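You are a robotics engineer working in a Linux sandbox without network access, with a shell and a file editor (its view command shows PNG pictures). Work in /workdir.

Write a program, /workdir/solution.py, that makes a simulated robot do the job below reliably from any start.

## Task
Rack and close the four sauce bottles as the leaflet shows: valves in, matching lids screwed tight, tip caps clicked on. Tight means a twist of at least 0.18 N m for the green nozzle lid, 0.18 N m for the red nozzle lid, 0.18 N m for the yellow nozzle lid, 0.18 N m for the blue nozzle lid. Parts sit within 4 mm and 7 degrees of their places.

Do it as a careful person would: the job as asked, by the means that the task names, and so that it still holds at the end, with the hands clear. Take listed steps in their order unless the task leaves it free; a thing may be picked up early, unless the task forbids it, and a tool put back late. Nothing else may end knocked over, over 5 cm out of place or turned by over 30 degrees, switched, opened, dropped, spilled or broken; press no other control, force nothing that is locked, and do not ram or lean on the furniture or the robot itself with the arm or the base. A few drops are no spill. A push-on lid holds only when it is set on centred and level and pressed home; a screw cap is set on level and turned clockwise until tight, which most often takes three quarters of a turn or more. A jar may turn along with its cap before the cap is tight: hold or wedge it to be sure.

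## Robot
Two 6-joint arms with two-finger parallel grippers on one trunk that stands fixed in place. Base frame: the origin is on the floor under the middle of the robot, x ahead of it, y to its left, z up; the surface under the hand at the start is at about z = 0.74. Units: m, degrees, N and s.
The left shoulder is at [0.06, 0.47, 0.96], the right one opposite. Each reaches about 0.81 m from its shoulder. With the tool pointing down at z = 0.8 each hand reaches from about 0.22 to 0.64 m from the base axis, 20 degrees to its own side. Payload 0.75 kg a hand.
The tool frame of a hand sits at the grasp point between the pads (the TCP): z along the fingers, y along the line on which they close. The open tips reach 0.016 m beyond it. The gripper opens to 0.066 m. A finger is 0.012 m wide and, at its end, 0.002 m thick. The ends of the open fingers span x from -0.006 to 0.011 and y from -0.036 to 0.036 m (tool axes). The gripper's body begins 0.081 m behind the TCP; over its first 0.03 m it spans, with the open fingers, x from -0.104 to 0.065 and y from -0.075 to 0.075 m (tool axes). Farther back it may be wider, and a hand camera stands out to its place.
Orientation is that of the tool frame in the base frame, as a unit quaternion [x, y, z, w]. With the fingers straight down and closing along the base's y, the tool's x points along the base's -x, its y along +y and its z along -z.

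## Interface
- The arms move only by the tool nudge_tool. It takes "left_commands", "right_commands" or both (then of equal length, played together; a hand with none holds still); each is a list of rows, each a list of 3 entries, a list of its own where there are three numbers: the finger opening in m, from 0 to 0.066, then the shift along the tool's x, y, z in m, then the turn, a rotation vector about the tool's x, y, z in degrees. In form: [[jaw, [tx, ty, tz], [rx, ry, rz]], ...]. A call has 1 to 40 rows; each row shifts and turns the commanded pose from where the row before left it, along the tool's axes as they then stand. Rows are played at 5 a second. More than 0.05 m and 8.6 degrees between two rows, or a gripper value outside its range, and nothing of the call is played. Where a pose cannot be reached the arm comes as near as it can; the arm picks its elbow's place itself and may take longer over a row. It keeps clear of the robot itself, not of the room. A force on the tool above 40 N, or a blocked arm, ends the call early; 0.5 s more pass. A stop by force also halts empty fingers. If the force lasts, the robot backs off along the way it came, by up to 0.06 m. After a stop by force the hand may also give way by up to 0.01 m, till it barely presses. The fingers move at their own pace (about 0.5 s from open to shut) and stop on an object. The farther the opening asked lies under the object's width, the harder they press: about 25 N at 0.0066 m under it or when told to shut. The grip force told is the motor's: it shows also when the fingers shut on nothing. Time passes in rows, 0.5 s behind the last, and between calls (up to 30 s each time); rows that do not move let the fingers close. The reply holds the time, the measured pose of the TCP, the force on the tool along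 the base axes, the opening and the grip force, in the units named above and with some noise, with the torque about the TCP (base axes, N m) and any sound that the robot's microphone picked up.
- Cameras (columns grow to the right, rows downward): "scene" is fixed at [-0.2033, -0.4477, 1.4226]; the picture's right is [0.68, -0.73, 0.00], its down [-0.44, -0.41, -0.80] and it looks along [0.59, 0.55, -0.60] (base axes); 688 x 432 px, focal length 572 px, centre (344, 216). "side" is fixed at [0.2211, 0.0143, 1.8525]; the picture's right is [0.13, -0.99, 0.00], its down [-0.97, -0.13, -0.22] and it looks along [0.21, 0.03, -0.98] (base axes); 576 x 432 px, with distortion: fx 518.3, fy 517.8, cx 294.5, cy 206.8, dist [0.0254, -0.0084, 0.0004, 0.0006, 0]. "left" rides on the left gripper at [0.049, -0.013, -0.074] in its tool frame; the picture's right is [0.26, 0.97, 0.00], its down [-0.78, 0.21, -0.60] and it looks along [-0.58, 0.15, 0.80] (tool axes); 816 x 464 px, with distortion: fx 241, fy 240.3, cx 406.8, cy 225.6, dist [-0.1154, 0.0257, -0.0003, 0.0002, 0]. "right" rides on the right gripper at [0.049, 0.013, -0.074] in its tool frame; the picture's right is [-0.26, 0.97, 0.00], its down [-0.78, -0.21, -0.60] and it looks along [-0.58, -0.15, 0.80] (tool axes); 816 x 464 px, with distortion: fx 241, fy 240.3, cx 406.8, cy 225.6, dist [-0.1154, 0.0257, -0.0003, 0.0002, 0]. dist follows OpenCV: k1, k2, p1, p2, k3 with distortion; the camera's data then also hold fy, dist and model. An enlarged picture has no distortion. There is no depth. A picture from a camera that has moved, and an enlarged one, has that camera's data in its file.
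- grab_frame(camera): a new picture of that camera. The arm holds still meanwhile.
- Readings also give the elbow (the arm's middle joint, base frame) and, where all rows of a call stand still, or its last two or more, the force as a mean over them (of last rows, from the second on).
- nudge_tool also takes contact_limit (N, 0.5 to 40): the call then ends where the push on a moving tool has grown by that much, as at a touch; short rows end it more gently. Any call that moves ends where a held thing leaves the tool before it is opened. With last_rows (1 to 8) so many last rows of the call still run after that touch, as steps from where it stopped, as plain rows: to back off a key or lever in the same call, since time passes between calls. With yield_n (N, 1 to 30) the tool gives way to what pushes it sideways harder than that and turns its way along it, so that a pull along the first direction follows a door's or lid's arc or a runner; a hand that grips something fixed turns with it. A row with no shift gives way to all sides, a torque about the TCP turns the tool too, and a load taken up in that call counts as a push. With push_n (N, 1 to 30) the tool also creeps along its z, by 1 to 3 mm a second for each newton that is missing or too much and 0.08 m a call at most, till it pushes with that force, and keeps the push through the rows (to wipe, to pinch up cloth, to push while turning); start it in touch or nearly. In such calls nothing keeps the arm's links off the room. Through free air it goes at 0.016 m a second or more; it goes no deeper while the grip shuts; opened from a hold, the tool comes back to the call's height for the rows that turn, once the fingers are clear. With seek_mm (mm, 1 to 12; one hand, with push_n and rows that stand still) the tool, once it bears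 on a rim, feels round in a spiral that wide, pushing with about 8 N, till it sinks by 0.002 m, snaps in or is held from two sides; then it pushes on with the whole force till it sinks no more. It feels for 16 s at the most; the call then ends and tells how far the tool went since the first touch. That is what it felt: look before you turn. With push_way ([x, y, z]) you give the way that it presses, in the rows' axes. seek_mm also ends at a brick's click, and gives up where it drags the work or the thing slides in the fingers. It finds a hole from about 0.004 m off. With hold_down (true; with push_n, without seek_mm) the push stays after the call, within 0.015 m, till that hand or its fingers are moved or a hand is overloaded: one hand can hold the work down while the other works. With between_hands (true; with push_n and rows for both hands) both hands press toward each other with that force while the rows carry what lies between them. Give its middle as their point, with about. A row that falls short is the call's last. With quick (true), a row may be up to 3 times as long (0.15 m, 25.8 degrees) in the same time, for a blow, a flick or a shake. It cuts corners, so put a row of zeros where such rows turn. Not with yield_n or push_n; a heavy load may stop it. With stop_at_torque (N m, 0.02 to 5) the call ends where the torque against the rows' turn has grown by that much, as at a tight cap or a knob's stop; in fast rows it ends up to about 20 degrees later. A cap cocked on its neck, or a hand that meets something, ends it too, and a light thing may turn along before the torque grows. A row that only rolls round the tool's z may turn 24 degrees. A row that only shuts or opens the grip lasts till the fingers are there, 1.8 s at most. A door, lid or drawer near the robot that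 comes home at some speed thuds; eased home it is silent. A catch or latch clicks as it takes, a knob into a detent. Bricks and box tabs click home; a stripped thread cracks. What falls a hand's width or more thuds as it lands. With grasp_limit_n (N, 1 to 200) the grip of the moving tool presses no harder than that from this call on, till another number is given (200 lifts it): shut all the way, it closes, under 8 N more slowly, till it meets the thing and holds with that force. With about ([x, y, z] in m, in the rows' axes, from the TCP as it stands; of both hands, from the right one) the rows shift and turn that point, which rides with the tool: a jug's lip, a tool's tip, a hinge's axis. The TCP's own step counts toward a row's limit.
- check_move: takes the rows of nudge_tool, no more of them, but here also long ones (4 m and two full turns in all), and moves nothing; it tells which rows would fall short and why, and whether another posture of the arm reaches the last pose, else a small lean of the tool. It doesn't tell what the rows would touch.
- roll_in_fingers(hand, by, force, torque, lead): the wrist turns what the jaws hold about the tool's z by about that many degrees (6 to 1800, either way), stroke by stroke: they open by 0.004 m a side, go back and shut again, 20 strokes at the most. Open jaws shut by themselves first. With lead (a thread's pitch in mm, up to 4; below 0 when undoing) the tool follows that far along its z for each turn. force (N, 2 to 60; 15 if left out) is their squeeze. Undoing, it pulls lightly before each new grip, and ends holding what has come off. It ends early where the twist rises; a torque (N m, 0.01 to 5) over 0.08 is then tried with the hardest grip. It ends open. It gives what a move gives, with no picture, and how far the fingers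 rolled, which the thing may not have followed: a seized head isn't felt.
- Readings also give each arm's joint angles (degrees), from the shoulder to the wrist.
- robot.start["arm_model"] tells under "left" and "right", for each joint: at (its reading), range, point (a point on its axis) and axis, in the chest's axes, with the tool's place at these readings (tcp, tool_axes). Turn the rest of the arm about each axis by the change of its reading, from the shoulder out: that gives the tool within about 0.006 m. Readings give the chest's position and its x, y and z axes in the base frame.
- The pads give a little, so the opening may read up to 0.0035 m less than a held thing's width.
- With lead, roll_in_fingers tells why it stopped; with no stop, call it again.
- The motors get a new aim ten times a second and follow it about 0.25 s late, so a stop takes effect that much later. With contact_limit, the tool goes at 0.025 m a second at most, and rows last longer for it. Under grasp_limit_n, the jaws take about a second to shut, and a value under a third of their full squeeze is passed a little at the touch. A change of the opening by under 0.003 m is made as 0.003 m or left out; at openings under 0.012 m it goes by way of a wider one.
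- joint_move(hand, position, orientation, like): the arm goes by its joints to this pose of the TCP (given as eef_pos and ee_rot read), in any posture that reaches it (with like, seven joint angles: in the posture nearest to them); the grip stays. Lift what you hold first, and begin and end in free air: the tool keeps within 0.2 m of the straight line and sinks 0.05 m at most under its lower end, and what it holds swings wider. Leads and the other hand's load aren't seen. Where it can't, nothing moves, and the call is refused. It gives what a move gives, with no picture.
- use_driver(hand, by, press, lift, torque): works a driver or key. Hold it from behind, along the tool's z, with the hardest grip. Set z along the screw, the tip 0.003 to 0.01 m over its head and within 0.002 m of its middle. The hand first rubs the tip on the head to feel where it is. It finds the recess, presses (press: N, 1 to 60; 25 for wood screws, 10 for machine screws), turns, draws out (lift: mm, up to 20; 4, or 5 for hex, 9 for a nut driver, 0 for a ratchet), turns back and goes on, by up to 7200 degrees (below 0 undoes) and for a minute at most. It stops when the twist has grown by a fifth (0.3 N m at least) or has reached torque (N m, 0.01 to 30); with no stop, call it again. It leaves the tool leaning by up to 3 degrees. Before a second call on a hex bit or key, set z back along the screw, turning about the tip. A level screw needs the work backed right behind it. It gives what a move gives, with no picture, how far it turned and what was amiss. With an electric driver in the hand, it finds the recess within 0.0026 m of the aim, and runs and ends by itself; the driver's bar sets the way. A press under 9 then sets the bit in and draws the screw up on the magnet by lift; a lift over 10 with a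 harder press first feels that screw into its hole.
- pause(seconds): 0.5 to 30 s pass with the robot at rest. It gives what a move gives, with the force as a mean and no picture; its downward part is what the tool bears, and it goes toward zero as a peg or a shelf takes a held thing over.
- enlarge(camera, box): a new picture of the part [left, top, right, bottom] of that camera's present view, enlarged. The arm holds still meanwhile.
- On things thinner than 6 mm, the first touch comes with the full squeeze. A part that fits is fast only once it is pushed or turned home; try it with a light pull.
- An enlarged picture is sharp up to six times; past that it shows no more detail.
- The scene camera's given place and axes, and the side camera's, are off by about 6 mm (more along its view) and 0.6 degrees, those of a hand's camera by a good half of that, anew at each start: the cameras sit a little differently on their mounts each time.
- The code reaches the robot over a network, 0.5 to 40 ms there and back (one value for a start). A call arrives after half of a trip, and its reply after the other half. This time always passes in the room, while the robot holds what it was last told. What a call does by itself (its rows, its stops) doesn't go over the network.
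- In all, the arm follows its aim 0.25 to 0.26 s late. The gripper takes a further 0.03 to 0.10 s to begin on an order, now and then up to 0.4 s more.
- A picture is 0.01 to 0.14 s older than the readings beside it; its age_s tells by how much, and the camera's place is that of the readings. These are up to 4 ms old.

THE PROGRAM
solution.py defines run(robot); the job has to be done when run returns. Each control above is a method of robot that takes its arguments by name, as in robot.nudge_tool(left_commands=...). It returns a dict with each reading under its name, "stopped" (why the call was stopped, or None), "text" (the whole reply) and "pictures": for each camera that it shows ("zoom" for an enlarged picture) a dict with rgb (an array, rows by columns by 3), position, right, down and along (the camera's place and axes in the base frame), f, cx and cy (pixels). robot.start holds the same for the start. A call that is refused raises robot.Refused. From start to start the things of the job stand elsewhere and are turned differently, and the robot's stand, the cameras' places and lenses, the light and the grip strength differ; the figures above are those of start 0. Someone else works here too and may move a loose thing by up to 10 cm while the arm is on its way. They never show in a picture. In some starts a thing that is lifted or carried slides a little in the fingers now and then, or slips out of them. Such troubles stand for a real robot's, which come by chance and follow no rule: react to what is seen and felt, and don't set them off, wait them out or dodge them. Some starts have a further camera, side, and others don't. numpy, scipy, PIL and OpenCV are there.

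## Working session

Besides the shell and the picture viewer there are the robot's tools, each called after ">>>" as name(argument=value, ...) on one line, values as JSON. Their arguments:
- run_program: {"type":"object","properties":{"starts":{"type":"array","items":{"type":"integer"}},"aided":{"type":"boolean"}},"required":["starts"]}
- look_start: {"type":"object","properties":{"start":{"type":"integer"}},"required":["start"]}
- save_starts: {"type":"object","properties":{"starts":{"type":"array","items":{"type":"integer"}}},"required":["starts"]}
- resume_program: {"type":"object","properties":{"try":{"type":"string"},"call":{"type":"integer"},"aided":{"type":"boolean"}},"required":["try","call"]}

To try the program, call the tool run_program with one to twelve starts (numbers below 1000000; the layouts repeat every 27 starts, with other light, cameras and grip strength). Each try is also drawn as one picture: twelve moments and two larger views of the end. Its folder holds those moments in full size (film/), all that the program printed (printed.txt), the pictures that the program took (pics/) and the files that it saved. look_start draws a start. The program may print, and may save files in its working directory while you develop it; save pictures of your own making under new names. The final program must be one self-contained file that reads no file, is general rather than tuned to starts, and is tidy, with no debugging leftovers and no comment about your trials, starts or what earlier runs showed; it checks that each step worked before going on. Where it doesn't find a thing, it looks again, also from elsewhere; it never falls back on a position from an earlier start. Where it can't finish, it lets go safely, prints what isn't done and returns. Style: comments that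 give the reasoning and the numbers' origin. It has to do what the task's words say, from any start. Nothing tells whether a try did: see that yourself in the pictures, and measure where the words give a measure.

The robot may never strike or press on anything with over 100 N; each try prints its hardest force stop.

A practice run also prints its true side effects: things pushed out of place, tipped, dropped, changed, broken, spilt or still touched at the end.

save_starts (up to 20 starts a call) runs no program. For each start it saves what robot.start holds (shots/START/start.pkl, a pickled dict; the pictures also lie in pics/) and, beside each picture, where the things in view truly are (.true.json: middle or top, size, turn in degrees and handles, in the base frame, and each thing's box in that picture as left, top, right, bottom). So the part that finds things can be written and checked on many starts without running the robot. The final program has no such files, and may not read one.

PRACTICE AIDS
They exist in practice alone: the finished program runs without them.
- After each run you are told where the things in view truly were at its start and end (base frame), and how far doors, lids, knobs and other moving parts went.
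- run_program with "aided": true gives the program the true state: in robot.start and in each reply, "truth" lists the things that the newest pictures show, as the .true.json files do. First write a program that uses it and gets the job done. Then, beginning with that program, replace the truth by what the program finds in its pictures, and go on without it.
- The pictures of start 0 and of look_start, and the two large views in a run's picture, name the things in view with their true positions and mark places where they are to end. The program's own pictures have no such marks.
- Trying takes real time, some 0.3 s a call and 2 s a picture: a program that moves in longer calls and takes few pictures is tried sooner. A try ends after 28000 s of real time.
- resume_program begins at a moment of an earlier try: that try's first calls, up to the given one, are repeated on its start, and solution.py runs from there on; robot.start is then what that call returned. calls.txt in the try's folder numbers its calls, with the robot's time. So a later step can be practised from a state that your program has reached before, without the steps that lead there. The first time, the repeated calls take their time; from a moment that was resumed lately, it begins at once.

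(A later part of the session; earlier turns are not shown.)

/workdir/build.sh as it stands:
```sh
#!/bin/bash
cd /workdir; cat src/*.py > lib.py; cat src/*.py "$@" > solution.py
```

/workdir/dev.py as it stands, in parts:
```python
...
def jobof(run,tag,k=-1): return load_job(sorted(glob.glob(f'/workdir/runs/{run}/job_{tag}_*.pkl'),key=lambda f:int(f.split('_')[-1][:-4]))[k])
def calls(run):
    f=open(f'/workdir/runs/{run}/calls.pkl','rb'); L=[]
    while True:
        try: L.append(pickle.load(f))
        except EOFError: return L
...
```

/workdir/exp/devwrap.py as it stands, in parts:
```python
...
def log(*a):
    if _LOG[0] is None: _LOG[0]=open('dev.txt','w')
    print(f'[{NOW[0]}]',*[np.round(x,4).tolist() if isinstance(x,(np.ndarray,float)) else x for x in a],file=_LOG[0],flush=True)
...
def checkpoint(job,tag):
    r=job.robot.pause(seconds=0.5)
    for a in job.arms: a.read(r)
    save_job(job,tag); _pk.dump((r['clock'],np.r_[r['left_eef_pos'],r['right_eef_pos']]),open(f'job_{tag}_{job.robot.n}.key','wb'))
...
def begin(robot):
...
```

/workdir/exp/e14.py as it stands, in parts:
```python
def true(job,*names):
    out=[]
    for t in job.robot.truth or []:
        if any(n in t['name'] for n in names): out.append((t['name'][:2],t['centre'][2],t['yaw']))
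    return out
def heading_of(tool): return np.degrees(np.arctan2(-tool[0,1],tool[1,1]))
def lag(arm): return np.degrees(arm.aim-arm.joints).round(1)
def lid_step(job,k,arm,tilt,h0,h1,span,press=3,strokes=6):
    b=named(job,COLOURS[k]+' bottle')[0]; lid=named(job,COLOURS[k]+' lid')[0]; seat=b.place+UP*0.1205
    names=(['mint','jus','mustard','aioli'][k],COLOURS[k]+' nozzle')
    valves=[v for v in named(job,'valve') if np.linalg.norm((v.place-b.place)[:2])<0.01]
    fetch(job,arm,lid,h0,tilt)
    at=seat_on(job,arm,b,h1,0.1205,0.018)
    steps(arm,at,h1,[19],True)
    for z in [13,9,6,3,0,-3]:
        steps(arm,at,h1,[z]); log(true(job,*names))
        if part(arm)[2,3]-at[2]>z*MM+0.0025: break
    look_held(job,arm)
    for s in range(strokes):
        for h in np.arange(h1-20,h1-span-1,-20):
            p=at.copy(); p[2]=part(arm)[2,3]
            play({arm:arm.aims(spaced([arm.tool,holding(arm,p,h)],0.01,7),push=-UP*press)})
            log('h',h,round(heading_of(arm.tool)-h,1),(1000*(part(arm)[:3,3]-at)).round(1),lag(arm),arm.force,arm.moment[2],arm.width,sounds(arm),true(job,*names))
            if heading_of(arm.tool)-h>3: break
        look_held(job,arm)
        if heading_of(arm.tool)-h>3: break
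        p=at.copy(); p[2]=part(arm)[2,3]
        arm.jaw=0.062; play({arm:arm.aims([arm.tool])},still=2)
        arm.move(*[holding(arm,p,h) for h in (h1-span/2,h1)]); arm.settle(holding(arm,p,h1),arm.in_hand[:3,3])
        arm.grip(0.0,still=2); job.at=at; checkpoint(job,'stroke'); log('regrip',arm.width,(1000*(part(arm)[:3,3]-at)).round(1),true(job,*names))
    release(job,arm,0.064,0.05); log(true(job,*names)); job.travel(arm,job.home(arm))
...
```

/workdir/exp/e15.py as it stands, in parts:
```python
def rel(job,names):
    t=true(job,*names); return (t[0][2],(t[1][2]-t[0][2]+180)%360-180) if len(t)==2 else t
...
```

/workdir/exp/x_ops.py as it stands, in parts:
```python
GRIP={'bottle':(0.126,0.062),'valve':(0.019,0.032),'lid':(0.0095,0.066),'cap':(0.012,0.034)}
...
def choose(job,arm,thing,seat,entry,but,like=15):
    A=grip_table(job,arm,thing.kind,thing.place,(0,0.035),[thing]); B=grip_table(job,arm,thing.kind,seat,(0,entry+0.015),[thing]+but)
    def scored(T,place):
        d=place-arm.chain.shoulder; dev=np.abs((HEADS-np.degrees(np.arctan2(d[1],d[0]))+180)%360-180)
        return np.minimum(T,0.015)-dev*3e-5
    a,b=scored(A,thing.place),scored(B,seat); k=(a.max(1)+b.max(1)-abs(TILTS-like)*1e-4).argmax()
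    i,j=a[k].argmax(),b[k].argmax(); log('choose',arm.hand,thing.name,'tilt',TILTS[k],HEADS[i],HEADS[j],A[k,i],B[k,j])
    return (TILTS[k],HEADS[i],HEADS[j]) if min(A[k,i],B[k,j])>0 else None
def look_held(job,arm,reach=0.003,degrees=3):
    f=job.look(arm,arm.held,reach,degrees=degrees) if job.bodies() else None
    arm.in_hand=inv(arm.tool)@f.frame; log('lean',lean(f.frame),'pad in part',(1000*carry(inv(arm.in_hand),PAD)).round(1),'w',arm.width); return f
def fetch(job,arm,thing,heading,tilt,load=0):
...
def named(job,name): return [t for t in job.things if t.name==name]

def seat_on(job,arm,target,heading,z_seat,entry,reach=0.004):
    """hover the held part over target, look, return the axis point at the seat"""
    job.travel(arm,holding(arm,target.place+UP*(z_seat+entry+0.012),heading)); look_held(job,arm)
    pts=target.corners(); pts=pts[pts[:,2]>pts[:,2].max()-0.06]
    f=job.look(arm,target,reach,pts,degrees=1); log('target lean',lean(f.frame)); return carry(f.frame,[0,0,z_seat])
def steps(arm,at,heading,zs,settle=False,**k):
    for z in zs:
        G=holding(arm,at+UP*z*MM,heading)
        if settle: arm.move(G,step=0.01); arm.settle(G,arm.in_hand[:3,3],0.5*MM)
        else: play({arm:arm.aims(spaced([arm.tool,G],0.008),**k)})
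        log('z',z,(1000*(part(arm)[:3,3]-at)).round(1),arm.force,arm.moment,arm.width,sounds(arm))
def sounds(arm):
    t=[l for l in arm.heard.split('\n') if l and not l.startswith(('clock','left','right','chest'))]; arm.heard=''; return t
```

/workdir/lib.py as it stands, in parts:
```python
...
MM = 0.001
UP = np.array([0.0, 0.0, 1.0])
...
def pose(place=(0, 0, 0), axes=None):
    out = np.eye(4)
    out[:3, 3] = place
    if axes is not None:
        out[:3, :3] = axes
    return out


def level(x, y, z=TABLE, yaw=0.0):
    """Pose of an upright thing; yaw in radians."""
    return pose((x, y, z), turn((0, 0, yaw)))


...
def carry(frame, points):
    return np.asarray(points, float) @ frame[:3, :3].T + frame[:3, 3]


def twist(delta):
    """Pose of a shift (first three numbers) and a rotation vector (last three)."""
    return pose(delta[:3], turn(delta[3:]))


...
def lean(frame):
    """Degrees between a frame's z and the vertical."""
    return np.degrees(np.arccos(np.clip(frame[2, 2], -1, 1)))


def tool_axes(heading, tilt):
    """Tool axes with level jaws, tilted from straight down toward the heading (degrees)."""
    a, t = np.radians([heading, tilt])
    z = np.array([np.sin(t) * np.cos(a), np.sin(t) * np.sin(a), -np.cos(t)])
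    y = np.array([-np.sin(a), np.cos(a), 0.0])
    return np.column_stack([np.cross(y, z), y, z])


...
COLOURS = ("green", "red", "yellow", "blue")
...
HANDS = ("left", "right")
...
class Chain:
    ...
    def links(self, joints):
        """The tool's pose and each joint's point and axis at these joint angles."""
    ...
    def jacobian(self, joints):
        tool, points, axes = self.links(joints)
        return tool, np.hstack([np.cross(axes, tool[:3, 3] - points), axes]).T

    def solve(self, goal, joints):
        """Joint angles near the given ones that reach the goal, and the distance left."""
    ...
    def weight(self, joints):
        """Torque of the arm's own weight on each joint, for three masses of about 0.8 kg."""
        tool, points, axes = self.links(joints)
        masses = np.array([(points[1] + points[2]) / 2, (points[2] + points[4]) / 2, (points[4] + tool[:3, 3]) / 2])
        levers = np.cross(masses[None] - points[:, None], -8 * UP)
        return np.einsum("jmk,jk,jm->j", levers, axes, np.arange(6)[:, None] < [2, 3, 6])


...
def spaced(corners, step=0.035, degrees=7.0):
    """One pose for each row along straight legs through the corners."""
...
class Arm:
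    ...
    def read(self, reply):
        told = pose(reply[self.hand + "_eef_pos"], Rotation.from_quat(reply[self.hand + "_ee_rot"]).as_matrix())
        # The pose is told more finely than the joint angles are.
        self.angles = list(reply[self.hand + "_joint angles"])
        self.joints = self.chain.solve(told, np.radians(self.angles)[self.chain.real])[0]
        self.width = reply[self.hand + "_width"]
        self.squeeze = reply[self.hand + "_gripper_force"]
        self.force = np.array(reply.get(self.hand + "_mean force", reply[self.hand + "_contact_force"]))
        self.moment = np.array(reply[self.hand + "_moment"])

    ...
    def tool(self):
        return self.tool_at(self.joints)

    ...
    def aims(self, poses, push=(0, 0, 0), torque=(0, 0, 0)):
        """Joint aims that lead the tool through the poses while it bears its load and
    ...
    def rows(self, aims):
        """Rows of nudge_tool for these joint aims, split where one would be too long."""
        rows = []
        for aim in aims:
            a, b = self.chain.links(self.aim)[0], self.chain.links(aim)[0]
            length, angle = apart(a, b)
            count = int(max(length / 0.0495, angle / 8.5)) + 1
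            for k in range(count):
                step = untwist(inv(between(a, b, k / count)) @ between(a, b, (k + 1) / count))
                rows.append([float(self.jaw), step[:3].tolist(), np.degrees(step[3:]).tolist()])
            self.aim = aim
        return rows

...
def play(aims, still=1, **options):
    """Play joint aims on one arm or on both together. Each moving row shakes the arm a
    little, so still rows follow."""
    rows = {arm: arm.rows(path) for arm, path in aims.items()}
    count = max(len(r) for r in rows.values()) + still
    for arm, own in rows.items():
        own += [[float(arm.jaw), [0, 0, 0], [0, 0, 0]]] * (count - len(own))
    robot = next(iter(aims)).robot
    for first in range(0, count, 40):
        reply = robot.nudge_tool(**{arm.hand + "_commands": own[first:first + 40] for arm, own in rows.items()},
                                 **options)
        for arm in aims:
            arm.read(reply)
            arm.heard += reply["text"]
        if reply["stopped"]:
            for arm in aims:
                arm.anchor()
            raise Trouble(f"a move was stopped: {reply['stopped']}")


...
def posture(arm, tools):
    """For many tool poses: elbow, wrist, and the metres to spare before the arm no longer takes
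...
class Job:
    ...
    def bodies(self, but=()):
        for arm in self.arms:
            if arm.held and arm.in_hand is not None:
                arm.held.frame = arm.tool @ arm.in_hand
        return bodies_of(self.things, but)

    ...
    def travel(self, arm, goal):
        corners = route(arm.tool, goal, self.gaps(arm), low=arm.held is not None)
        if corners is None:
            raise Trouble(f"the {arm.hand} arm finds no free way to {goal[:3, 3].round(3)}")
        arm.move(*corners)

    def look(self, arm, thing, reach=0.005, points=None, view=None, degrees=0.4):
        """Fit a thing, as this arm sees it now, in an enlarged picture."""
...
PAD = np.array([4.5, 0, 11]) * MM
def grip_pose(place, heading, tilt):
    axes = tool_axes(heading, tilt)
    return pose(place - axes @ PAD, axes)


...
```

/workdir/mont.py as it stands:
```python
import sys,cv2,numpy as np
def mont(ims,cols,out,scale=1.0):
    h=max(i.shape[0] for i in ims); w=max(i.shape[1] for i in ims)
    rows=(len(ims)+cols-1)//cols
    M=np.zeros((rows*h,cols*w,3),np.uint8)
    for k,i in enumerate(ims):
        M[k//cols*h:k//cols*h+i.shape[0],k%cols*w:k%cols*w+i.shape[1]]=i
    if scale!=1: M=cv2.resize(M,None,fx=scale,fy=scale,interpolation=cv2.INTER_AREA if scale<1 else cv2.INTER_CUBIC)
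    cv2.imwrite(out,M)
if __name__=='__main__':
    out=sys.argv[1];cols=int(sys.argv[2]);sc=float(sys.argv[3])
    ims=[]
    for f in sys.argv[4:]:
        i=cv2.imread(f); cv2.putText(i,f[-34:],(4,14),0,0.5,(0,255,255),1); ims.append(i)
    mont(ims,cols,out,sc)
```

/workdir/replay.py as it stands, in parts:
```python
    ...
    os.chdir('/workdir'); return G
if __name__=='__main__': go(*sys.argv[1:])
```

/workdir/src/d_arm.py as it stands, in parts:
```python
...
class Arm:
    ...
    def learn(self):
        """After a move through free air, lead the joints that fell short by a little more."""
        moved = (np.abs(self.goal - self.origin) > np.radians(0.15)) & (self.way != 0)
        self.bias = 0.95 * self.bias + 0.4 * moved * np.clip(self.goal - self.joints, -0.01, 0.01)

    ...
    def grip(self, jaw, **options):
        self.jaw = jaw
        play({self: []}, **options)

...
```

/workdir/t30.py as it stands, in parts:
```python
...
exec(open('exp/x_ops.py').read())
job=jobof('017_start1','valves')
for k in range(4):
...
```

```bash
cd /workdir
cat > t31.py <<'E'
from dev import *
import sys
job=jobof('017_start1','valves'); 
L=calls(sys.argv[1]); a,b=int(sys.argv[2]),int(sys.argv[3]); hand=sys.argv[4]
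arm=job.arms[HANDS.index(hand)]; cmd=arm.chain.links(arm.aim)[0]; aim=arm.aim.copy()
for n,name,k,r,t in L[1:]:
    if name=='nudge_tool' and hand+'_commands' in k:
        for j,s,w in k[hand+'_commands']: cmd=cmd@twist(np.r_[s,np.radians(w)]); aim=arm.chain.solve(cmd,aim)[0]
        j0=arm.joints; arm.read(r)
        if a<=n<=b: print(n,len(k[hand+'_commands']),'moved',np.degrees(arm.joints-j0).round(2),'lead',np.degrees(aim-arm.joints).round(2),(arm.tool[:3,3]*1000).round(1),'W',arm.chain.weight(arm.joints)[[1,2,4]].round(1))
E
python3 t31.py 019_start1 312 323 right;python3 t31.py 019_start1 343 352 right; python3 t31.py 019_start1 368 377 right; grep -h "sq " runs/01[3-6]*/dev.txt | awk '{print $(NF-7)}' | sort -n | uniq -c | tail -12
```

```text
312 13 moved [ 20.25  63.75 -34.19  -0.56 -19.07  10.55] lead [ 0.19 -0.48 -0.55  0.15 -0.11 -0.17] [ 522.2 -210.3  795.4] W [ 8.4  3.2 -0. ]
314 7 moved [ 0.01  3.46  0.52  0.02 -4.13 -0.14] lead [-0.09 -0.48 -0.12  0.16 -0.47 -0.09] [ 522.3 -210.   760.9] W [ 8.5  3.1 -0. ]
315 3 moved [-0.09 -0.1  -0.14 -0.13 -0.45 -0.02] lead [-0.19 -2.22 -0.03  0.25 -0.11 -0.05] [ 525.3 -209.7  762.5] W [ 8.5  3.1 -0. ]
316 3 moved [-0.09 -0.08  0.58  0.21  0.04  0.07] lead [ 0.05 -0.31 -0.18  0.35  0.05 -0.38] [ 522.4 -211.5  760.5] W [ 8.5  3.1 -0. ]
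317 3 moved [ 0.    0.21 -0.65  0.21  0.26 -0.11] lead [ 0.01 -0.52 -0.48  0.2  -0.19 -0.12] [ 524.1 -209.8  761.6] W [ 8.5  3.1 -0. ]
318 3 moved [-0.02 -0.04  0.62 -0.05 -0.33 -0.34] lead [ 0.03 -1.35 -0.16  0.09  0.02 -0.05] [ 522.1 -211.3  759.1] W [ 8.5  3.1 -0. ]
319 3 moved [ 0.   -0.15 -0.47 -0.07  0.04  0.39] lead [ 0.01 -2.14 -0.63  0.11  0.08 -0.01] [ 525.  -209.9  762.7] W [ 8.5  3.1 -0. ]
321 2 moved [-0.01 -0.06 -0.23  0.12 -0.11 -0.19] lead [ 0.02 -2.07 -0.4  -0.01  0.19  0.18] [ 526.6 -208.7  764.3] W [ 8.5  3.1 -0. ]
323 5 moved [ 0.02 -3.48 -0.69 -0.11  4.09 -0.02] lead [ 0.01 -2.25 -0.56  0.12  0.05  0.06] [ 527.4 -208.7  799.8] W [ 8.4  3.3 -0. ]
344 3 moved [-0.    0.06 -0.18  0.    0.13  0.11] lead [ 0.   -1.48 -0.13  0.05 -0.13 -0.19] [472.2 -70.2 899.5] W [ 9.   3.6 -0. ]
345 21 moved [   0.18   -0.91    2.26    1.78   -0.94 -119.7 ] lead [ 0.2  -1.29 -0.5   0.08  0.37  0.01] [463.8 -67.1 896.7] W [ 9.   3.6 -0. ]
346 3 moved [ 0.14  0.22 -1.52 -0.42  0.7   0.29] lead [ 0.27 -1.58 -0.11  0.26 -0.49 -0.08] [465.9 -65.3 902.5] W [ 9.   3.6 -0. ]
347 3 moved [ 0.03 -0.06  1.05 -0.02 -0.52  0.04] lead [ 0.08 -1.44 -0.04  0.14 -0.07  0.02] [464.4 -66.4 897.5] W [ 9.   3.6 -0. ]
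348 3 moved [-0.02 -0.05 -0.59  0.13  0.2  -0.03] lead [ 0.3  -1.4  -0.42  0.02 -0.11  0.08] [465.3 -65.2 901.2] W [ 9.   3.6 -0. ]
349 3 moved [0.06 0.03 0.35 0.21 0.15 0.05] lead [ 0.04 -1.44  0.29  0.13 -0.18 -0.01] [463.1 -65.6 899. ] W [ 9.   3.6 -0. ]
350 3 moved [-0.06 -0.02 -0.15  0.09 -0.17 -0.06] lead [ 0.11 -1.4  -0.02 -0.13 -0.24  0.11] [464.1 -65.  900. ] W [ 9.   3.6 -0. ]
351 2 moved [ 0.05 -0.   -0.01 -0.14  0.09  0.05] lead [ 0.06 -1.39 -0.01  0.01 -0.33  0.05] [463.9 -65.2 900.1] W [ 9.   3.6 -0. ]
352 6 moved [ 0.    0.31 -0.6  -0.25  0.2  19.83] lead [ 0.04 -1.08  0.07  0.14 -0.28  0.26] [465.2 -65.  900.1] W [ 9.   3.6 -0. ]
369 3 moved [-0.09 -0.22  0.68  0.16 -0.46  0.04] lead [ 0.07 -1.33 -0.64 -0.1   0.28 -0.07] [471.7 -69.8 896.8] W [ 9.   3.6 -0. ]
370 21 moved [  -0.22   -1.17    1.69    3.25   -0.61 -120.09] lead [ 0.02 -1.33 -0.61  0.19 -0.02  0.01] [463.2 -65.2 899.6] W [ 8.9  3.6 -0. ]
371 3 moved [-0.28  0.01  0.16 -0.03 -0.05  0.14] lead [ 0.1  -1.34 -0.33 -0.   -0.15  0.31] [465.  -67.5 898.7] W [ 8.9  3.6 -0. ]
372 3 moved [ 0.02 -0.03 -0.14 -0.04 -0.08  0.02] lead [ 0.42 -1.31 -0.62  0.01 -0.07  0.07] [465.6 -66.9 899.7] W [ 8.9  3.6 -0. ]
373 3 moved [ 0.09  0.03  0.14  0.03 -0.28 -0.07] lead [ 0.42 -1.34 -0.35 -0.06 -0.02  0.16] [465.1 -65.9 898.7] W [ 8.9  3.6 -0. ]
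374 3 moved [ 0.11  0.15 -0.7  -0.08  0.41  0.02] lead [ 0.35 -1.47 -0.1   0.05 -0.31  0.06] [465.2 -64.6 900.9] W [ 8.9  3.6 -0. ]
375 3 moved [ 0.01 -0.15  0.88 -0.02 -0.26  0.01] lead [ 0.15 -1.27 -0.1   0.34  0.09  0.07] [463.6 -66.1 897.8] W [ 8.9  3.6 -0. ]
376 2 moved [ 0.01 -0.07  0.17  0.   -0.1   0.01] lead [ 0.14 -1.2  -0.27  0.34  0.2   0.06] [463.4 -66.2 897.6] W [ 8.9  3.6 -0. ]
377 6 moved [-0.06  0.08 -0.1  -0.52 -0.7  19.73] lead [ 0.25 -1.04 -0.65 -0.01  0.01  0.66] [467.  -66.  897.3] W [8.9 3.6 0. ]
      1 32.2
      1 32.3
      1 32.4
      3 32.6
      4 32.8
      1 32.9
      1 33.0
      2 33.1
      1 33.2
      5 33.3
      2 33.4
      1 33.7
```

```bash
cd /workdir && cat > exp/e17.py <<'E'
def jmove(arm,goal):
    arm.aim=arm.aims([goal])[0]; g=arm.chain.links(arm.aim)[0]
    arm.read(arm.robot.joint_move(hand=arm.hand,position=g[:3,3].tolist(),like=arm.angles,orientation=Rotation.from_matrix(g[:3,:3]).as_quat().tolist()))
def run(robot):
    try:
        job=begin(robot); arm=job.arms[1]; rng=np.random.default_rng(0)
        for place,h,t in (((0.50,-0.2,0.92),20,0),((0.464,-0.075,0.96),45,35)):
            G0=pose(place,tool_axes(h,t)); log('spare',posture(arm,G0[None])[2]); job.travel(arm,G0)
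            for mode in ('joint','nudge','one'):
                M=[];J=[]; t0=robot.pause(seconds=0.5)['clock']; arm.bias*=0
                for i in range(16):
                    G=pose(rng.uniform(-3,3,3)*MM)@G0; j0=arm.joints
                    if mode=='joint': jmove(arm,G)
                    elif mode=='nudge': play({arm:arm.aims(spaced([arm.tool,G],0.015))})
                    else: play({arm:arm.aims([G])},still=2)
                    M.append(1000*(arm.tool[:3,3]-G[:3,3])); J.append(np.degrees(arm.joints-arm.goal)*np.sign(arm.goal-j0))
                M=np.array(M); J=np.array(J); log(mode,'mean',M.mean(0).round(2),'sd',M.std(0).round(2),'over',J.mean(0).round(2),J.std(0).round(2),'t',(robot.pause(seconds=0.5)['clock']-t0)/16)
    except Exception: print(_tb.format_exc())
E
./build.sh exp/devwrap.py exp/x_ops.py exp/e17.py
```

```text
(no output)
```

>>> resume_program(try="017_start1", call=311)

```text
start 1: the program ran to its end; ended at 548 s after 110 calls; force stops 0; side effects: none; picture: runs/023_start1/film.png
truly, at the start (base frame, m): black bottle plate middle [0.338, 0.052, 0.745], turned -90.0 degrees; mint sauce bottle middle [0.488, 0.364, 0.807], turned -161.0 degrees; drip valve middle [0.371, 0.283, 0.751], turned -92.0 degrees; red wine jus bottle middle [0.236, 0.098, 0.807], turned -56.0 degrees; drip valve middle [0.379, 0.36, 0.751], turned -144.0 degrees; mustard bottle middle [0.619, 0.333, 0.807], turned -135.0 degrees; drip valve middle [0.491, -0.298, 0.751], turned -51.0 degrees; aioli bottle middle [0.236, 0.431, 0.807], turned -91.0 degrees; drip valve middle [0.254, -0.326, 0.751], turned -179.0 degrees; green nozzle lid middle [0.685, -0.261, 0.767], turned -124.0 degrees; green tip cap middle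 [0.224, -0.157, 0.75], turned -104.0 degrees; red nozzle lid middle [0.421, -0.198, 0.767], turned -116.0 degrees; red tip cap middle [0.268, -0.087, 0.75], turned -58.0 degrees; yellow nozzle lid middle [0.384, -0.281, 0.767], turned -67.0 degrees; yellow tip cap middle [0.275, -0.214, 0.75], turned -12.0 degrees; blue nozzle lid middle [0.514, -0.216, 0.767], turned 0.0 degrees
truly, at the end (base frame, m): black bottle plate middle [0.464, 0.034, 0.797], turned -90.0 degrees; mint sauce bottle middle [0.464, 0.142, 0.817], turned 171.0 degrees; drip valve middle [0.464, 0.142, 0.886], turned -51.0 degrees; red wine jus bottle middle [0.464, 0.07, 0.817], turned -36.0 degrees; drip valve middle [0.464, 0.07, 0.886], turned -114.0 degrees; mustard bottle middle [0.464, -0.003, 0.817], turned -175.0 degrees; drip valve middle [0.464, -0.003, 0.886], turned -21.0 degrees; aioli bottle middle [0.463, -0.074, 0.817], turned -31.0 degrees; drip valve middle [0.463, -0.074, 0.886], turned 101.0 degrees; green nozzle lid middle [0.685, -0.261, 0.767], turned -124.0 degrees; green tip cap middle [0.224, -0.157, 0.75], turned -104.0 degrees; red nozzle lid middle [0.421, -0.198, 0.767], turned -116.0 degrees; red tip cap middle [0.268, -0.087, 0.75], turned -58.0 degrees; yellow nozzle lid middle [0.384, -0.281, 0.767], turned -67.0 degrees; yellow tip cap middle [0.275, -0.214, 0.75], turned -12.0 degrees; blue nozzle lid middle [0.514, -0.216, 0.767], turned 0.0 degrees
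```

```bash
cd /workdir && cut -c1-260 runs/023_start1/dev.txt | sed "s/'//g"
```

```text
[311] resumed /workdir/runs/017_start1/job_valves_311.pkl
[311] spare [0.042]
[328] joint mean [-0.17, -0.12, 0.36] sd [0.49, 0.57, 0.86] over [-0.01, -0.05, 0.04, 0.05, 0.01, -0.0] [0.07, 0.13, 0.19, 0.1, 0.18, 0.07] t 0.8188
[344] nudge mean [-0.48, -0.14, -0.12] sd [0.61, 0.64, 1.28] over [0.01, -0.01, -0.02, -0.01, 0.02, 0.0] [0.07, 0.12, 0.25, 0.03, 0.17, 0.1] t 1.1938
[360] one mean [-0.53, 0.45, 0.49] sd [0.52, 0.67, 0.38] over [-0.02, -0.02, 0.04, 0.01, -0.06, -0.02] [0.11, 0.11, 0.22, 0.02, 0.21, 0.12] t 1.1938
[360] spare [0.0188]
[377] joint mean [0.25, 0.18, 0.53] sd [0.47, 0.44, 1.05] over [-0.0, -0.05, 0.04, 0.06, 0.06, 0.03] [0.08, 0.09, 0.21, 0.25, 0.21, 0.26] t 0.825
[393] nudge mean [0.16, -0.06, 0.48] sd [0.55, 0.55, 1.02] over [0.02, -0.03, 0.04, 0.17, 0.04, 0.06] [0.09, 0.1, 0.22, 0.27, 0.27, 0.25] t 1.2188
[409] one mean [0.35, -0.13, 0.36] sd [0.72, 0.68, 1.1] over [0.01, 0.01, 0.09, 0.05, 0.08, 0.04] [0.11, 0.12, 0.26, 0.32, 0.26, 0.31] t 1.1938
```

```bash
cd /workdir
sed -i 's/self.bias = 0.95 \* self.bias + 0.4 \* moved/self.bias = 0.95 * self.bias + 0.2 * moved/' src/d_arm.py
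cat > exp/e18.py <<'E'
def cone_h(tilt): t=np.radians(tilt); return 0.0178+0.005*np.cos(t)+0.00415*np.sin(t)
def stroke(job,arm,lid,at,tilt,h0,h1,press,names,each=20):
    G=lambda a,z=0: grip_pose(at+UP*(cone_h(tilt)+z),a,tilt)
    play({arm:arm.aims([arm.tool,G(h0),G(h0)],push=-UP*press)})
    hs=np.linspace(h0,h1,int(round((h0-h1)/each))+1)
    for h in hs:
        if h!=h0: play({arm:arm.aims([G(a) for a in np.linspace(last,h,int((last-h)/5)+2)[1:]],push=-UP*press)},still=0)
        last=h; p=carry(arm.tool,PAD)-carry(G(h),PAD)
        log('h',h,round(heading_of(arm.tool)-h,1),(1000*p).round(1),lag(arm)[3:],arm.force,arm.moment[2],arm.width,sounds(arm),rel(job,names),true(job,names[1])[0][1])
    f=job.look(arm,lid,0.006,degrees=2); log('pad in lid',(1000*(carry(arm.tool,PAD)-f.frame[:3,3])).round(1),'want',cone_h(tilt))
    play({arm:arm.aims([G(h1)])},still=0)
def back(job,arm,lid,tilt,h0,h1):
    G=lambda a,z=0: grip_pose(lid.place+UP*(cone_h(tilt)+z),a,tilt)
    job.bodies(); arm.held=None; arm.jaw=0.040; play({arm:arm.aims([arm.tool])},still=1)
    play({arm:arm.aims([G(a,0.005) for a in np.linspace(h1,h0,int((h0-h1)/7)+2)])})
    f=job.look(arm,lid,0.006,degrees=2); lid.frame=level(*f.frame[:3,3]); log('lid',(1000*lid.place).round(1),lean(f.frame))
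    play({arm:arm.aims([G(h0,0.002),G(h0,0)],push=-UP*2)}); log('down',(1000*(carry(arm.tool,PAD)-carry(G(h0),PAD))).round(1))
    arm.grip(0.0,still=2); log('shut',(1000*(carry(arm.tool,PAD)-carry(G(h0),PAD))).round(1),arm.width)
def cone_lid(job,k,arm,tilt,hp,h0,h1,n):
    b=named(job,COLOURS[k]+' bottle')[0]; lid=named(job,COLOURS[k]+' lid')[0]
    names=(['mint','jus','mustard','aioli'][k],COLOURS[k]+' nozzle')
    GRIP['lid']=(cone_h(tilt)+0.0015,0.040); fetch(job,arm,lid,hp,tilt)
    at=seat_on(job,arm,b,h0,0.1205,0.018)
    steps(arm,at,h0,[19],True); steps(arm,at,h0,[13,9,6,3]); log(true(job,*names))
    f=look_held(job,arm); lid.frame=level(*f.frame[:3,3]); arm.held=None
    for s in range(n):
        low=lid.place[2]-at[2]<0.0012
        stroke(job,arm,lid,lid.place.copy(),tilt,h0,h1,27 if low else 12,names,20 if low else 80)
        back(job,arm,lid,tilt,h0,h1); log('above seat',1000*(lid.place[2]-at[2]))
        if low: checkpoint(job,'cone')
def run(robot):
    try:
        job=begin(robot); cone_lid(job,3,job.arms[1],40,50,100,20,10)
    except Exception: print(_tb.format_exc())
E
./build.sh exp/devwrap.py exp/x_ops.py exp/e14.py exp/e15.py exp/e18.py
```

```text
(no output)
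```

>>> resume_program(try="017_start1", call=311, aided=true)

```text
start 1: the program ran to its end; ended at 434 s after 0 calls; force stops 0; side effects: none; picture: runs/024_start1/film.png
truly, at the start (base frame, m): black bottle plate middle [0.338, 0.052, 0.745], turned -90.0 degrees; mint sauce bottle middle [0.488, 0.364, 0.807], turned -161.0 degrees; drip valve middle [0.371, 0.283, 0.751], turned -92.0 degrees; red wine jus bottle middle [0.236, 0.098, 0.807], turned -56.0 degrees; drip valve middle [0.379, 0.36, 0.751], turned -144.0 degrees; mustard bottle middle [0.619, 0.333, 0.807], turned -135.0 degrees; drip valve middle [0.491, -0.298, 0.751], turned -51.0 degrees; aioli bottle middle [0.236, 0.431, 0.807], turned -91.0 degrees; drip valve middle [0.254, -0.326, 0.751], turned -179.0 degrees; green nozzle lid middle [0.685, -0.261, 0.767], turned -124.0 degrees; green tip cap middle [0.224, -0.157, 0.75], turned -104.0 degrees; red nozzle lid middle [0.421, -0.198, 0.767], turned -116.0 degrees; red tip cap middle [0.268, -0.087, 0.75], turned -58.0 degrees; yellow nozzle lid middle [0.384, -0.281, 0.767], turned -67.0 degrees; yellow tip cap middle [0.275, -0.214, 0.75], turned -12.0 degrees; blue nozzle lid middle [0.514, -0.216, 0.767], turned 0.0 degrees
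truly, at the end (base frame, m): black bottle plate middle [0.464, 0.034, 0.797], turned -90.0 degrees; mint sauce bottle middle [0.464, 0.142, 0.817], turned 171.0 degrees; drip valve middle [0.464, 0.142, 0.886], turned -51.0 degrees; red wine jus bottle middle [0.464, 0.07, 0.817], turned -36.0 degrees; drip valve middle [0.464, 0.07, 0.886], turned -114.0 degrees; mustard bottle middle [0.464, -0.003, 0.817], turned -175.0 degrees; drip valve middle [0.464, -0.003, 0.886], turned -21.0 degrees; aioli bottle middle [0.463, -0.074, 0.817], turned -31.0 degrees; drip valve middle [0.463, -0.074, 0.886], turned 101.0 degrees; green nozzle lid middle [0.685, -0.261, 0.767], turned -124.0 degrees; green tip cap middle [0.224, -0.157, 0.75], turned -104.0 degrees; red nozzle lid middle [0.421, -0.198, 0.767], turned -116.0 degrees; red tip cap middle [0.268, -0.087, 0.75], turned -58.0 degrees; yellow nozzle lid middle [0.384, -0.281, 0.767], turned -67.0 degrees; yellow tip cap middle [0.275, -0.214, 0.75], turned -12.0 degrees; blue nozzle lid middle [0.514, -0.216, 0.767], turned 0.0 degrees
Traceback (most recent call last):
  File "solution.py", line 1569, in run
    job=begin(robot); cone_lid(job,3,job.arms[1],40,50,100,20,10)
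                      ~~~~~~~~^^^^^^^^^^^^^^^^^^^^^^^^^^^^^^^^^^^
  File "solution.py", line 1558, in cone_lid
    GRIP['lid']=(cone_h(tilt)+0.0015,0.040); fetch(job,arm,lid,hp,tilt)
                                             ~~~~~^^^^^^^^^^^^^^^^^^^^^
  File "solution.py", line 1450, in fetch
    job.travel(arm,raised(grip_pose(thing.place+UP*h,heading,tilt),0.035))
    ~~~~~~~~~~^^^^^^^^^^^^^^^^^^^^^^^^^^^^^^^^^^^^^^^^^^^^^^^^^^^^^^^^^^^^
  File "solution.py", line 1322, in travel
    raise Trouble(f"the {arm.hand} arm finds no free way to {goal[:3, 3].round(3)}")
<run_path>.Trouble: the right arm finds no free way to [ 0.516 -0.214  0.812]
```

```bash
cd /workdir && cut -c1-260 runs/024_start1/dev.txt | sed "s/'//g"
```

```text
[311] resumed /workdir/runs/017_start1/job_valves_311.pkl
```

```bash
cd /workdir && python3 - <<'E'
s=open('exp/e18.py').read()
s=s.replace("""    GRIP['lid']=(cone_h(tilt)+0.0015,0.040); fetch(job,arm,lid,hp,tilt)
    at=seat_on(job,arm,b,h0,0.1205,0.018)
    steps(arm,at,h0,[19],True); steps(arm,at,h0,[13,9,6,3]); log(true(job,*names))
    f=look_held(job,arm); lid.frame=level(*f.frame[:3,3]); arm.held=None
""","""    valves=[v for v in named(job,'valve') if np.linalg.norm((v.place-b.place)[:2])<0.01]
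    GRIP['lid']=(0.026,0.040); t,hp,hs=choose(job,arm,lid,b.place+UP*0.1205,0.018,[b]+valves,like=tilt); fetch(job,arm,lid,hp,t)
    at=seat_on(job,arm,b,hs,0.1205,0.018)
    steps(arm,at,hs,[19],True); steps(arm,at,hs,[13,9,6,3]); log(true(job,*names))
    f=look_held(job,arm); lid.frame=level(*f.frame[:3,3]); back(job,arm,lid,tilt,h0,min(hs,h0-10))
""")
open('exp/e18.py','w').write(s)
E
./build.sh exp/devwrap.py exp/x_ops.py exp/e14.py exp/e15.py exp/e18.py
```

```text
(no output)
```

>>> resume_program(try="017_start1", call=311, aided=true)

```text
start 1: the program ran to its end; ended at 544 s after 79 calls; force stops 1, the hardest at 56 N; side effects: sauces lid3 is still touched; picture: runs/025_start1/film.png
truly, at the start (base frame, m): black bottle plate middle [0.338, 0.052, 0.745], turned -90.0 degrees; mint sauce bottle middle [0.488, 0.364, 0.807], turned -161.0 degrees; drip valve middle [0.371, 0.283, 0.751], turned -92.0 degrees; red wine jus bottle middle [0.236, 0.098, 0.807], turned -56.0 degrees; drip valve middle [0.379, 0.36, 0.751], turned -144.0 degrees; mustard bottle middle [0.619, 0.333, 0.807], turned -135.0 degrees; drip valve middle [0.491, -0.298, 0.751], turned -51.0 degrees; aioli bottle middle [0.236, 0.431, 0.807], turned -91.0 degrees; drip valve middle [0.254, -0.326, 0.751], turned -179.0 degrees; green nozzle lid middle [0.685, -0.261, 0.767], turned -124.0 degrees; green tip cap middle [0.224, -0.157, 0.75], turned -104.0 degrees; red nozzle lid middle [0.421, -0.198, 0.767], turned -116.0 degrees; red tip cap middle [0.268, -0.087, 0.75], turned -58.0 degrees; yellow nozzle lid middle [0.384, -0.281, 0.767], turned -67.0 degrees; yellow tip cap middle [0.275, -0.214, 0.75], turned -12.0 degrees; blue nozzle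 lid middle [0.514, -0.216, 0.767], turned 0.0 degrees
truly, at the end (base frame, m): black bottle plate middle [0.463, 0.034, 0.797], turned -90.0 degrees; mint sauce bottle middle [0.464, 0.142, 0.817], turned 171.0 degrees; drip valve middle [0.464, 0.142, 0.886], turned -51.0 degrees; red wine jus bottle middle [0.464, 0.07, 0.817], turned -36.0 degrees; drip valve middle [0.464, 0.07, 0.886], turned -114.0 degrees; mustard bottle middle [0.464, -0.002, 0.817], turned -175.0 degrees; drip valve middle [0.464, -0.003, 0.886], turned -21.0 degrees; aioli bottle middle [0.462, -0.076, 0.818], turned -48.0 degrees; drip valve middle [0.459, -0.078, 0.887], turned 89.0 degrees; green nozzle lid middle [0.685, -0.261, 0.767], turned -124.0 degrees; green tip cap middle [0.224, -0.157, 0.75], turned -104.0 degrees; red nozzle lid middle [0.421, -0.198, 0.767], turned -116.0 degrees; red tip cap middle [0.268, -0.087, 0.75], turned -58.0 degrees; yellow nozzle lid middle [0.384, -0.281, 0.767], turned -67.0 degrees; yellow tip cap middle [0.275, -0.214, 0.75], turned -12.0 degrees; blue nozzle lid middle [0.459, -0.079, 0.899], turned -175.0 degrees
Traceback (most recent call last):
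  File "solution.py", line 1570, in run
    job=begin(robot); cone_lid(job,3,job.arms[1],40,50,100,20,10)
                      ~~~~~~~~^^^^^^^^^^^^^^^^^^^^^^^^^^^^^^^^^^^
  File "solution.py", line 1565, in cone_lid
    stroke(job,arm,lid,lid.place.copy(),tilt,h0,h1,27 if low else 12,names,20 if low else 80)
    ~~~~~~^^^^^^^^^^^^^^^^^^^^^^^^^^^^^^^^^^^^^^^^^^^^^^^^^^^^^^^^^^^^^^^^^^^^^^^^^^^^^^^^^^^
  File "solution.py", line 1540, in stroke
    play({arm:arm.aims([arm.tool,G(h0),G(h0)],push=-UP*press)})
    ~~~~^^^^^^^^^^^^^^^^^^^^^^^^^^^^^^^^^^^^^^^^^^^^^^^^^^^^^^^
  File "solution.py", line 796, in play
    raise Trouble(f"a move was stopped: {reply['stopped']}")
<run_path>.Trouble: a move was stopped: stopped in row 4 (right hand): the force on the tool passed its limit at 56 N (the readings are from after the stop); the commanded pose is now the measured one
```

```bash
cd /workdir && cut -c1-260 runs/025_start1/dev.txt | sed "s/'//g"
```

```text
[311] resumed /workdir/runs/017_start1/job_valves_311.pkl
[311] choose right blue lid tilt 40 70 30 0.0396 0.0304
[313] look right blue lid 0.73 522 [0.5, -1.0, 0.2, -0.3, 0.2, -0.0]
[315] miss [-0.0645, 0.3151, 0.2277]
[316] look right blue lid 0.73 560 [0.0, 0.2, 0.2, -0.3, 0.4, -0.0]
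[316] open right tool [517.1, -215.7, 777.9] F [-2.0, -0.2, 0.2] M [-0.13, -0.15, -0.07] w 39.6 sq 0.1 lead [-0.12, -1.06, -0.24, 0.46, 0.06, -0.16]
[317] shut right tool [518.5, -216.1, 778.4] F [-0.33, 0.6, -0.43] M [-0.12, -0.09, -0.06] w 24.0 sq 32.6 lead [0.01, -1.13, -0.03, 0.38, -0.09, 0.09]
[318] look right blue lid 0.63 463 [0.8, -0.6, 0.1, -0.7, 0.1, 0.0]
[318] lean 0.6915 pad in part [-0.0, -0.4, 26.6] w 0.024
[319] lifted right tool [517.1, -215.7, 813.1] F [5.0, 1.9, -6.8] M [0.01, -0.07, -0.09] w 24.0 sq 33.1 lead [0.04, -1.99, -0.22, -0.0, 0.01, 0.27]
[320] look right blue lid 0.65 473 [0.1, 0.2, 0.0, 0.1, -0.0, 0.0]
[320] lean 0.5875 pad in part [-0.1, -0.6, 26.6] w 0.024
[322] look right blue lid 0.67 496 [-0.1, -0.1, -1.3, 0.1, 0.3, 0.0]
[322] lean 0.3028 pad in part [-0.2, -0.4, 27.8] w 0.0232
[323] look right blue bottle 0.65 284 [0.1, -0.4, 1.2, 0.1, -0.1, 0.0]
[323] target lean 0.2201
[324] z 19 [0.2, -0.3, 19.0] [1.2, 1.7, 4.2] [-0.14, 0.12, -0.11] 0.0232 []
[325] z 13 [-0.2, -0.2, 12.2] [-0.3, 0.4, 3.2] [-0.18, 0.05, -0.08] 0.0232 []
[326] z 9 [-0.5, 0.0, 8.2] [1.1, 2.8, 2.7] [-0.17, 0.12, -0.11] 0.0232 []
[327] z 6 [0.4, 0.1, 6.6] [-1.8, -2.5, 2.3] [-0.13, 0.18, -0.19] 0.0232 []
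[328] z 3 [1.1, 0.3, 6.3] [-1.0, -0.7, 7.3] [-0.1, 0.16, -0.1] 0.0232 []
[328] [(ai, 0.817, -31.0), (bl, 0.903, -42.0)]
[329] look right blue lid 0.64 476 [-0.1, -0.3, -0.2, -0.9, 0.4, -0.0]
[329] lean 0.7207 pad in part [-0.2, -0.5, 28.0] w 0.0232
[332] look right blue lid 0.67 485 [-0.1, 0.1, 0.4, 0.3, -0.5, -0.0]
[332] lid [467.4, -70.2, 877.3] 0.3861
[333] down [0.7, -1.7, 0.8]
[334] shut [0.4, -0.8, 1.3] 0.0242
[335] h 100.0 2.0 [-0.2, -4.8, 2.0] [-2.1, -0.2, -1.1] [-3.8, 0.4, 18.5] -0.15 0.0242 [] (-30.0, -9.0) 0.904
[336] h 20.0 -1.7 [-1.7, -1.3, 1.1] [0.6, 0.4, 1.0] [-1.7, -3.6, 16.3] 0.12 0.0238 [] (-30.0, -94.0) 0.903
[337] look right blue lid 0.65 427 [0.3, -0.7, -1.1, 0.5, 0.1, 0.0]
[337] pad in lid [-2.1, -0.9, 26.5] want 0.0243
[341] look right blue lid 0.69 497 [1.3, 1.0, -1.2, -0.3, 0.2, -0.0]
[341] lid [468.7, -69.1, 876.1] 0.3819
[342] down [0.9, -2.0, 1.3]
[343] shut [-0.7, -0.5, 1.8] 0.0241
[343] above seat 5.4869
[344] h 100.0 1.8 [-1.3, -4.4, 2.1] [-2.3, -0.1, -1.3] [-4.1, 1.1, 19.9] -0.21 0.0241 [] (-30.0, -93.0) 0.903
[345] h 20.0 -1.3 [-1.0, -1.8, 1.2] [1.2, 0.9, 1.0] [-2.2, -4.9, 16.8] 0.1 0.0238 [] (-32.0, -174.0) 0.902
[346] look right blue lid 0.65 434 [-0.2, -1.3, -0.6, 0.3, 0.3, 0.0]
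[346] pad in lid [-1.0, -0.7, 26.4] want 0.0243
[350] look right blue lid 0.66 472 [0.2, 0.5, -0.5, -0.3, 0.1, -0.0]
[350] lid [468.9, -68.6, 875.6] 0.3327
[351] down [1.5, -2.7, 0.9]
[352] shut [1.0, -1.3, 1.0] 0.0244
[352] above seat 4.946
[353] h 100.0 1.7 [-0.6, -5.2, 1.5] [-1.9, -0.1, -1.4] [-3.6, -0.3, 18.8] -0.12 0.0242 [] (-33.0, -171.0) 0.902
[354] h 20.0 -1.4 [-1.4, -2.0, 0.6] [0.6, 0.2, 1.6] [-4.2, -7.5, 16.1] 0.12 0.0238 [] (-34.0, 106.0) 0.901
[355] look right blue lid 0.63 407 [0.4, -1.1, -1.2, -0.1, 0.7, 0.0]
[355] pad in lid [-2.1, -1.1, 26.3] want 0.0243
[359] look right blue lid 0.68 494 [-0.3, -0.2, -1.1, -0.4, 0.1, -0.0]
[359] lid [468.6, -68.8, 874.5] 0.3848
[360] down [0.2, -1.0, 1.0]
[361] shut [0.5, -0.3, 1.1] 0.0247
[361] above seat 3.8449
[362] h 100.0 2.1 [-0.9, -4.1, 1.9] [-2.2, 0.1, -0.9] [2.3, 3.8, 19.1] -0.11 0.0245 [] (-37.0, 108.0) 0.901
[363] h 20.0 -1.6 [-1.8, -1.3, 0.6] [1.1, 0.7, 0.6] [-1.1, -4.2, 15.2] 0.18 0.0241 [] (-39.0, 26.0) 0.9
[364] look right blue lid 0.64 418 [0.3, -0.7, -1.0, 0.1, 0.5, 0.0]
[364] pad in lid [-2.0, -1.0, 26.0] want 0.0243
[368] look right blue lid 0.69 501 [-0.1, 0.5, -0.8, -0.4, 0.1, -0.0]
[368] lid [468.5, -68.3, 873.7] 0.3912
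[369] down [0.8, -1.7, 0.7]
[370] shut [0.4, -1.5, 1.6] 0.0242
[370] above seat 3.0943
[371] h 100.0 2.0 [-0.6, -4.9, 2.2] [-2.0, -0.1, -1.1] [-3.9, 0.2, 18.5] -0.24 0.0242 [] (-39.0, 28.0) 0.9
[372] h 20.0 -1.4 [-1.1, -1.5, 1.4] [0.8, 0.7, 1.2] [-2.2, -5.7, 16.0] 0.07 0.0238 [] (-41.0, -54.0) 0.899
[373] look right blue lid 0.62 402 [0.6, -1.0, -1.0, -0.0, 0.7, 0.0]
[373] pad in lid [-1.9, -0.7, 26.8] want 0.0243
[377] look right blue lid 0.7 509 [0.4, -0.0, -1.1, -0.3, 0.1, 0.0]
[377] lid [468.9, -68.3, 872.6] 0.3625
[378] down [-0.8, -1.1, 1.1]
[379] shut [-1.5, 0.2, 1.6] 0.024
[379] above seat 2.0096
[380] h 100.0 1.8 [-2.6, -3.3, 1.9] [-2.4, -0.0, -1.3] [2.9, 4.9, 19.4] -0.01 0.024 [] (-43.0, -51.0) 0.9
[381] h 20.0 -1.4 [-0.2, -2.7, 1.2] [1.4, 0.8, 0.9] [-0.4, -5.3, 17.0] 0.11 0.0238 [] (-49.0, -128.0) 0.898
[382] look right blue lid 0.64 424 [-0.2, -2.3, -0.6, 0.3, 0.3, 0.0]
[382] pad in lid [-0.4, -0.4, 26.6] want 0.0243
[386] look right blue lid 0.68 503 [0.1, -0.3, -1.1, -0.4, 0.1, 0.0]
[386] lid [469.0, -68.7, 871.6] 0.3714
[387] down [-0.6, -1.5, 1.0]
[388] shut [-0.1, -1.0, 1.8] 0.0247
[388] above seat 0.9502
```

```bash
cd /workdir && cat > t32.py <<'E'
from dev import *
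import sys
def series(run,ck,tag,hand='right'):
    job=jobof(ck,tag[0],tag[1]); L=calls(run); arm=job.arms[HANDS.index(hand)]; cmd=arm.chain.links(arm.aim)[0]; aim=arm.aim.copy(); out=[]
    for n,name,k,r,t in L[1:]:
        if isinstance(r,str): continue
        if r.get('stopped'): break
        if name=='nudge_tool' and hand+'_commands' in k:
            for j,s,w in k[hand+'_commands']: cmd=cmd@twist(np.r_[s,np.radians(w)]); aim=arm.chain.solve(cmd,aim)[0]
            arm.read(r); tau=arm.chain.jacobian(arm.joints)[1].T@np.r_[r[hand+'_contact_force'],r[hand+'_moment']]
            out.append((aim-arm.joints,tau,arm.chain.weight(arm.joints),arm.joints))
    return out
D=series('020_start1','017_start1',('valves',-1))+series('025_start1','017_start1',('valves',-1))+series('021_start1','020_start1',('stroke',-1))+series('022_start1','020_start1',('stroke',-1))+series('017_start1','013_start1',('plate',-1))
lead,tau,W,q=map(np.array,zip(*D)); print(len(D))
for j in range(6):
    A=np.c_[-tau[:,j],W[:,j] if j in(1,2,3,4) else 0*W[:,j],np.ones(len(D))]; x=np.linalg.lstsq(A,lead[:,j],rcond=None)[0]
    B=np.c_[lead[:,j],A[:,1:]]; y=np.linalg.lstsq(B,-tau[:,j],rcond=None)[0]
    print(j,'kp',round(1/x[0],1),round(y[0],1),'deg/Nm weight',np.degrees(x[1]).round(3),'const',np.degrees(x[2]).round(2),'res deg',np.degrees((A@x-lead[:,j]).std()).round(3),'tau sd',tau[:,j].std().round(2))
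E
python3 t32.py
```

```text
362
0 kp 75.2 67.4 deg/Nm weight 0.0 const 0.08 res deg 0.319 tau sd 1.23
1 kp 264.2 184.2 deg/Nm weight -0.209 const 0.54 res deg 0.638 tau sd 4.49
2 kp 426.5 180.1 deg/Nm weight 0.052 const -0.27 res deg 0.501 tau sd 3.22
3 kp 76.7 64.4 deg/Nm weight -0.346 const 0.09 res deg 0.205 tau sd 0.66
4 kp 11092.5 7.5 deg/Nm weight 0.193 const -0.08 res deg 0.369 tau sd 1.86
5 kp 9.2 8.8 deg/Nm weight 0.0 const 0.09 res deg 0.296 tau sd 0.23
```

```bash
cd /workdir && cat > t33.py <<'E'
from dev import *
def series(run,ck,tag,hand='right'):
    job=jobof(ck,tag[0],tag[1]); L=calls(run); arm=job.arms[HANDS.index(hand)]; cmd=arm.chain.links(arm.aim)[0]; aim=arm.aim.copy(); out=[]
    for n,name,k,r,t in L[1:]:
        if isinstance(r,str): continue
        if r.get('stopped'): break
        if name=='joint_move' and k['hand']==hand: cmd=pose(k['position'],Rotation.from_quat(k['orientation']).as_matrix()); aim=arm.chain.solve(cmd,aim)[0]
        elif name=='nudge_tool' and hand+'_commands' in k:
            for j,s,w in k[hand+'_commands']: cmd=cmd@twist(np.r_[s,np.radians(w)]); aim=arm.chain.solve(cmd,aim)[0]
        else: continue
        arm.read(r); out.append((n,aim-arm.joints,np.r_[r[hand+'_contact_force'],r[hand+'_moment']],arm.joints))
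    return out,arm
if __name__=='__main__':
  D,arm=series('023_start1','017_start1',('valves',-1))
  for sl in (slice(1,49),slice(50,98)):
    n,lead,w,q=map(np.array,zip(*D[sl])); A=np.c_[lead,np.ones(len(n))]; X=np.linalg.lstsq(A,w,rcond=None)[0]
    print('res',(A@X-w).std(0),'w sd',w.std(0),'lead sd',np.degrees(lead.std(0))); tool,J=arm.chain.jacobian(q.mean(0))
    print('dw/dlead per deg\n',np.radians(X[:6]).round(2)); print('J^T dw/dlead\n',(X[:6]@J).round(1))
E
python3 t33.py
```

```text
res [2.9506 1.8289 1.0341 0.0817 0.1246 0.0246] w sd [10.3399  6.2799  2.0659  0.1013  0.1492  0.0269] lead sd [0.1814 0.8784 0.464  0.1161 0.2157 0.1818]
dw/dlead per deg
 [[ 2.09  0.46  2.5  -0.1   0.16  0.01]
 [-6.41 -3.89  2.39 -0.06  0.02  0.  ]
 [14.1   8.61  4.84 -0.02  0.02 -0.01]
 [ 4.88  2.13  2.93 -0.28  0.27  0.06]
 [11.4   7.31  1.67  0.17 -0.34 -0.01]
 [ 1.14  1.16 -0.67 -0.05 -0.04  0.07]]
J^T dw/dlead
 [[ -19.4  -66.7  -60.    -8.7  -11.5   -1. ]
 [  -0.5  -49.3   72.3   -2.    89.4   -0.3]
 [   2.3 -178.7 -319.4   -3.3 -186.1    0.3]
 [ -17.1  -76.  -103.6  -15.3  -37.8   -3.6]
 [  10.3 -102.2 -246.6   -0.4 -176.2    1.1]
 [  15.5   15.7  -11.9    0.1  -18.4   -3.7]]
res [1.7153 1.6888 0.9298 0.1209 0.1186 0.0228] w sd [6.8924 6.8095 1.9102 0.1344 0.1381 0.0239] lead sd [0.1725 0.7751 0.464  0.3315 0.2778 0.3116]
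dw/dlead per deg
 [[ 1.08 -2.02  1.7   0.01  0.34 -0.03]
 [-5.45 -5.49  2.63  0.   -0.   -0.01]
 [ 8.96  8.77  4.42 -0.09  0.09 -0.01]
 [ 0.47 -0.86 -0.19  0.1  -0.1   0.02]
 [ 6.79  7.09  1.76  0.04 -0.05  0.  ]
 [ 0.19 -0.22 -0.84  0.17 -0.2   0.02]]
J^T dw/dlead
 [[ -72.2  -40.7  -15.3   -1.6    9.2    9.1]
 [  -5.5  -82.7   56.4   -0.7   56.9    0.4]
 [   1.7 -137.4 -281.1   -0.8 -140.3    0.2]
 [ -28.7   -2.     0.1   -6.9   -4.2   -1. ]
 [  12.   -62.5 -191.     1.5 -108.7   -0.2]
 [  -8.1   12.1    4.5   -3.6   -9.3   -1.6]]
```

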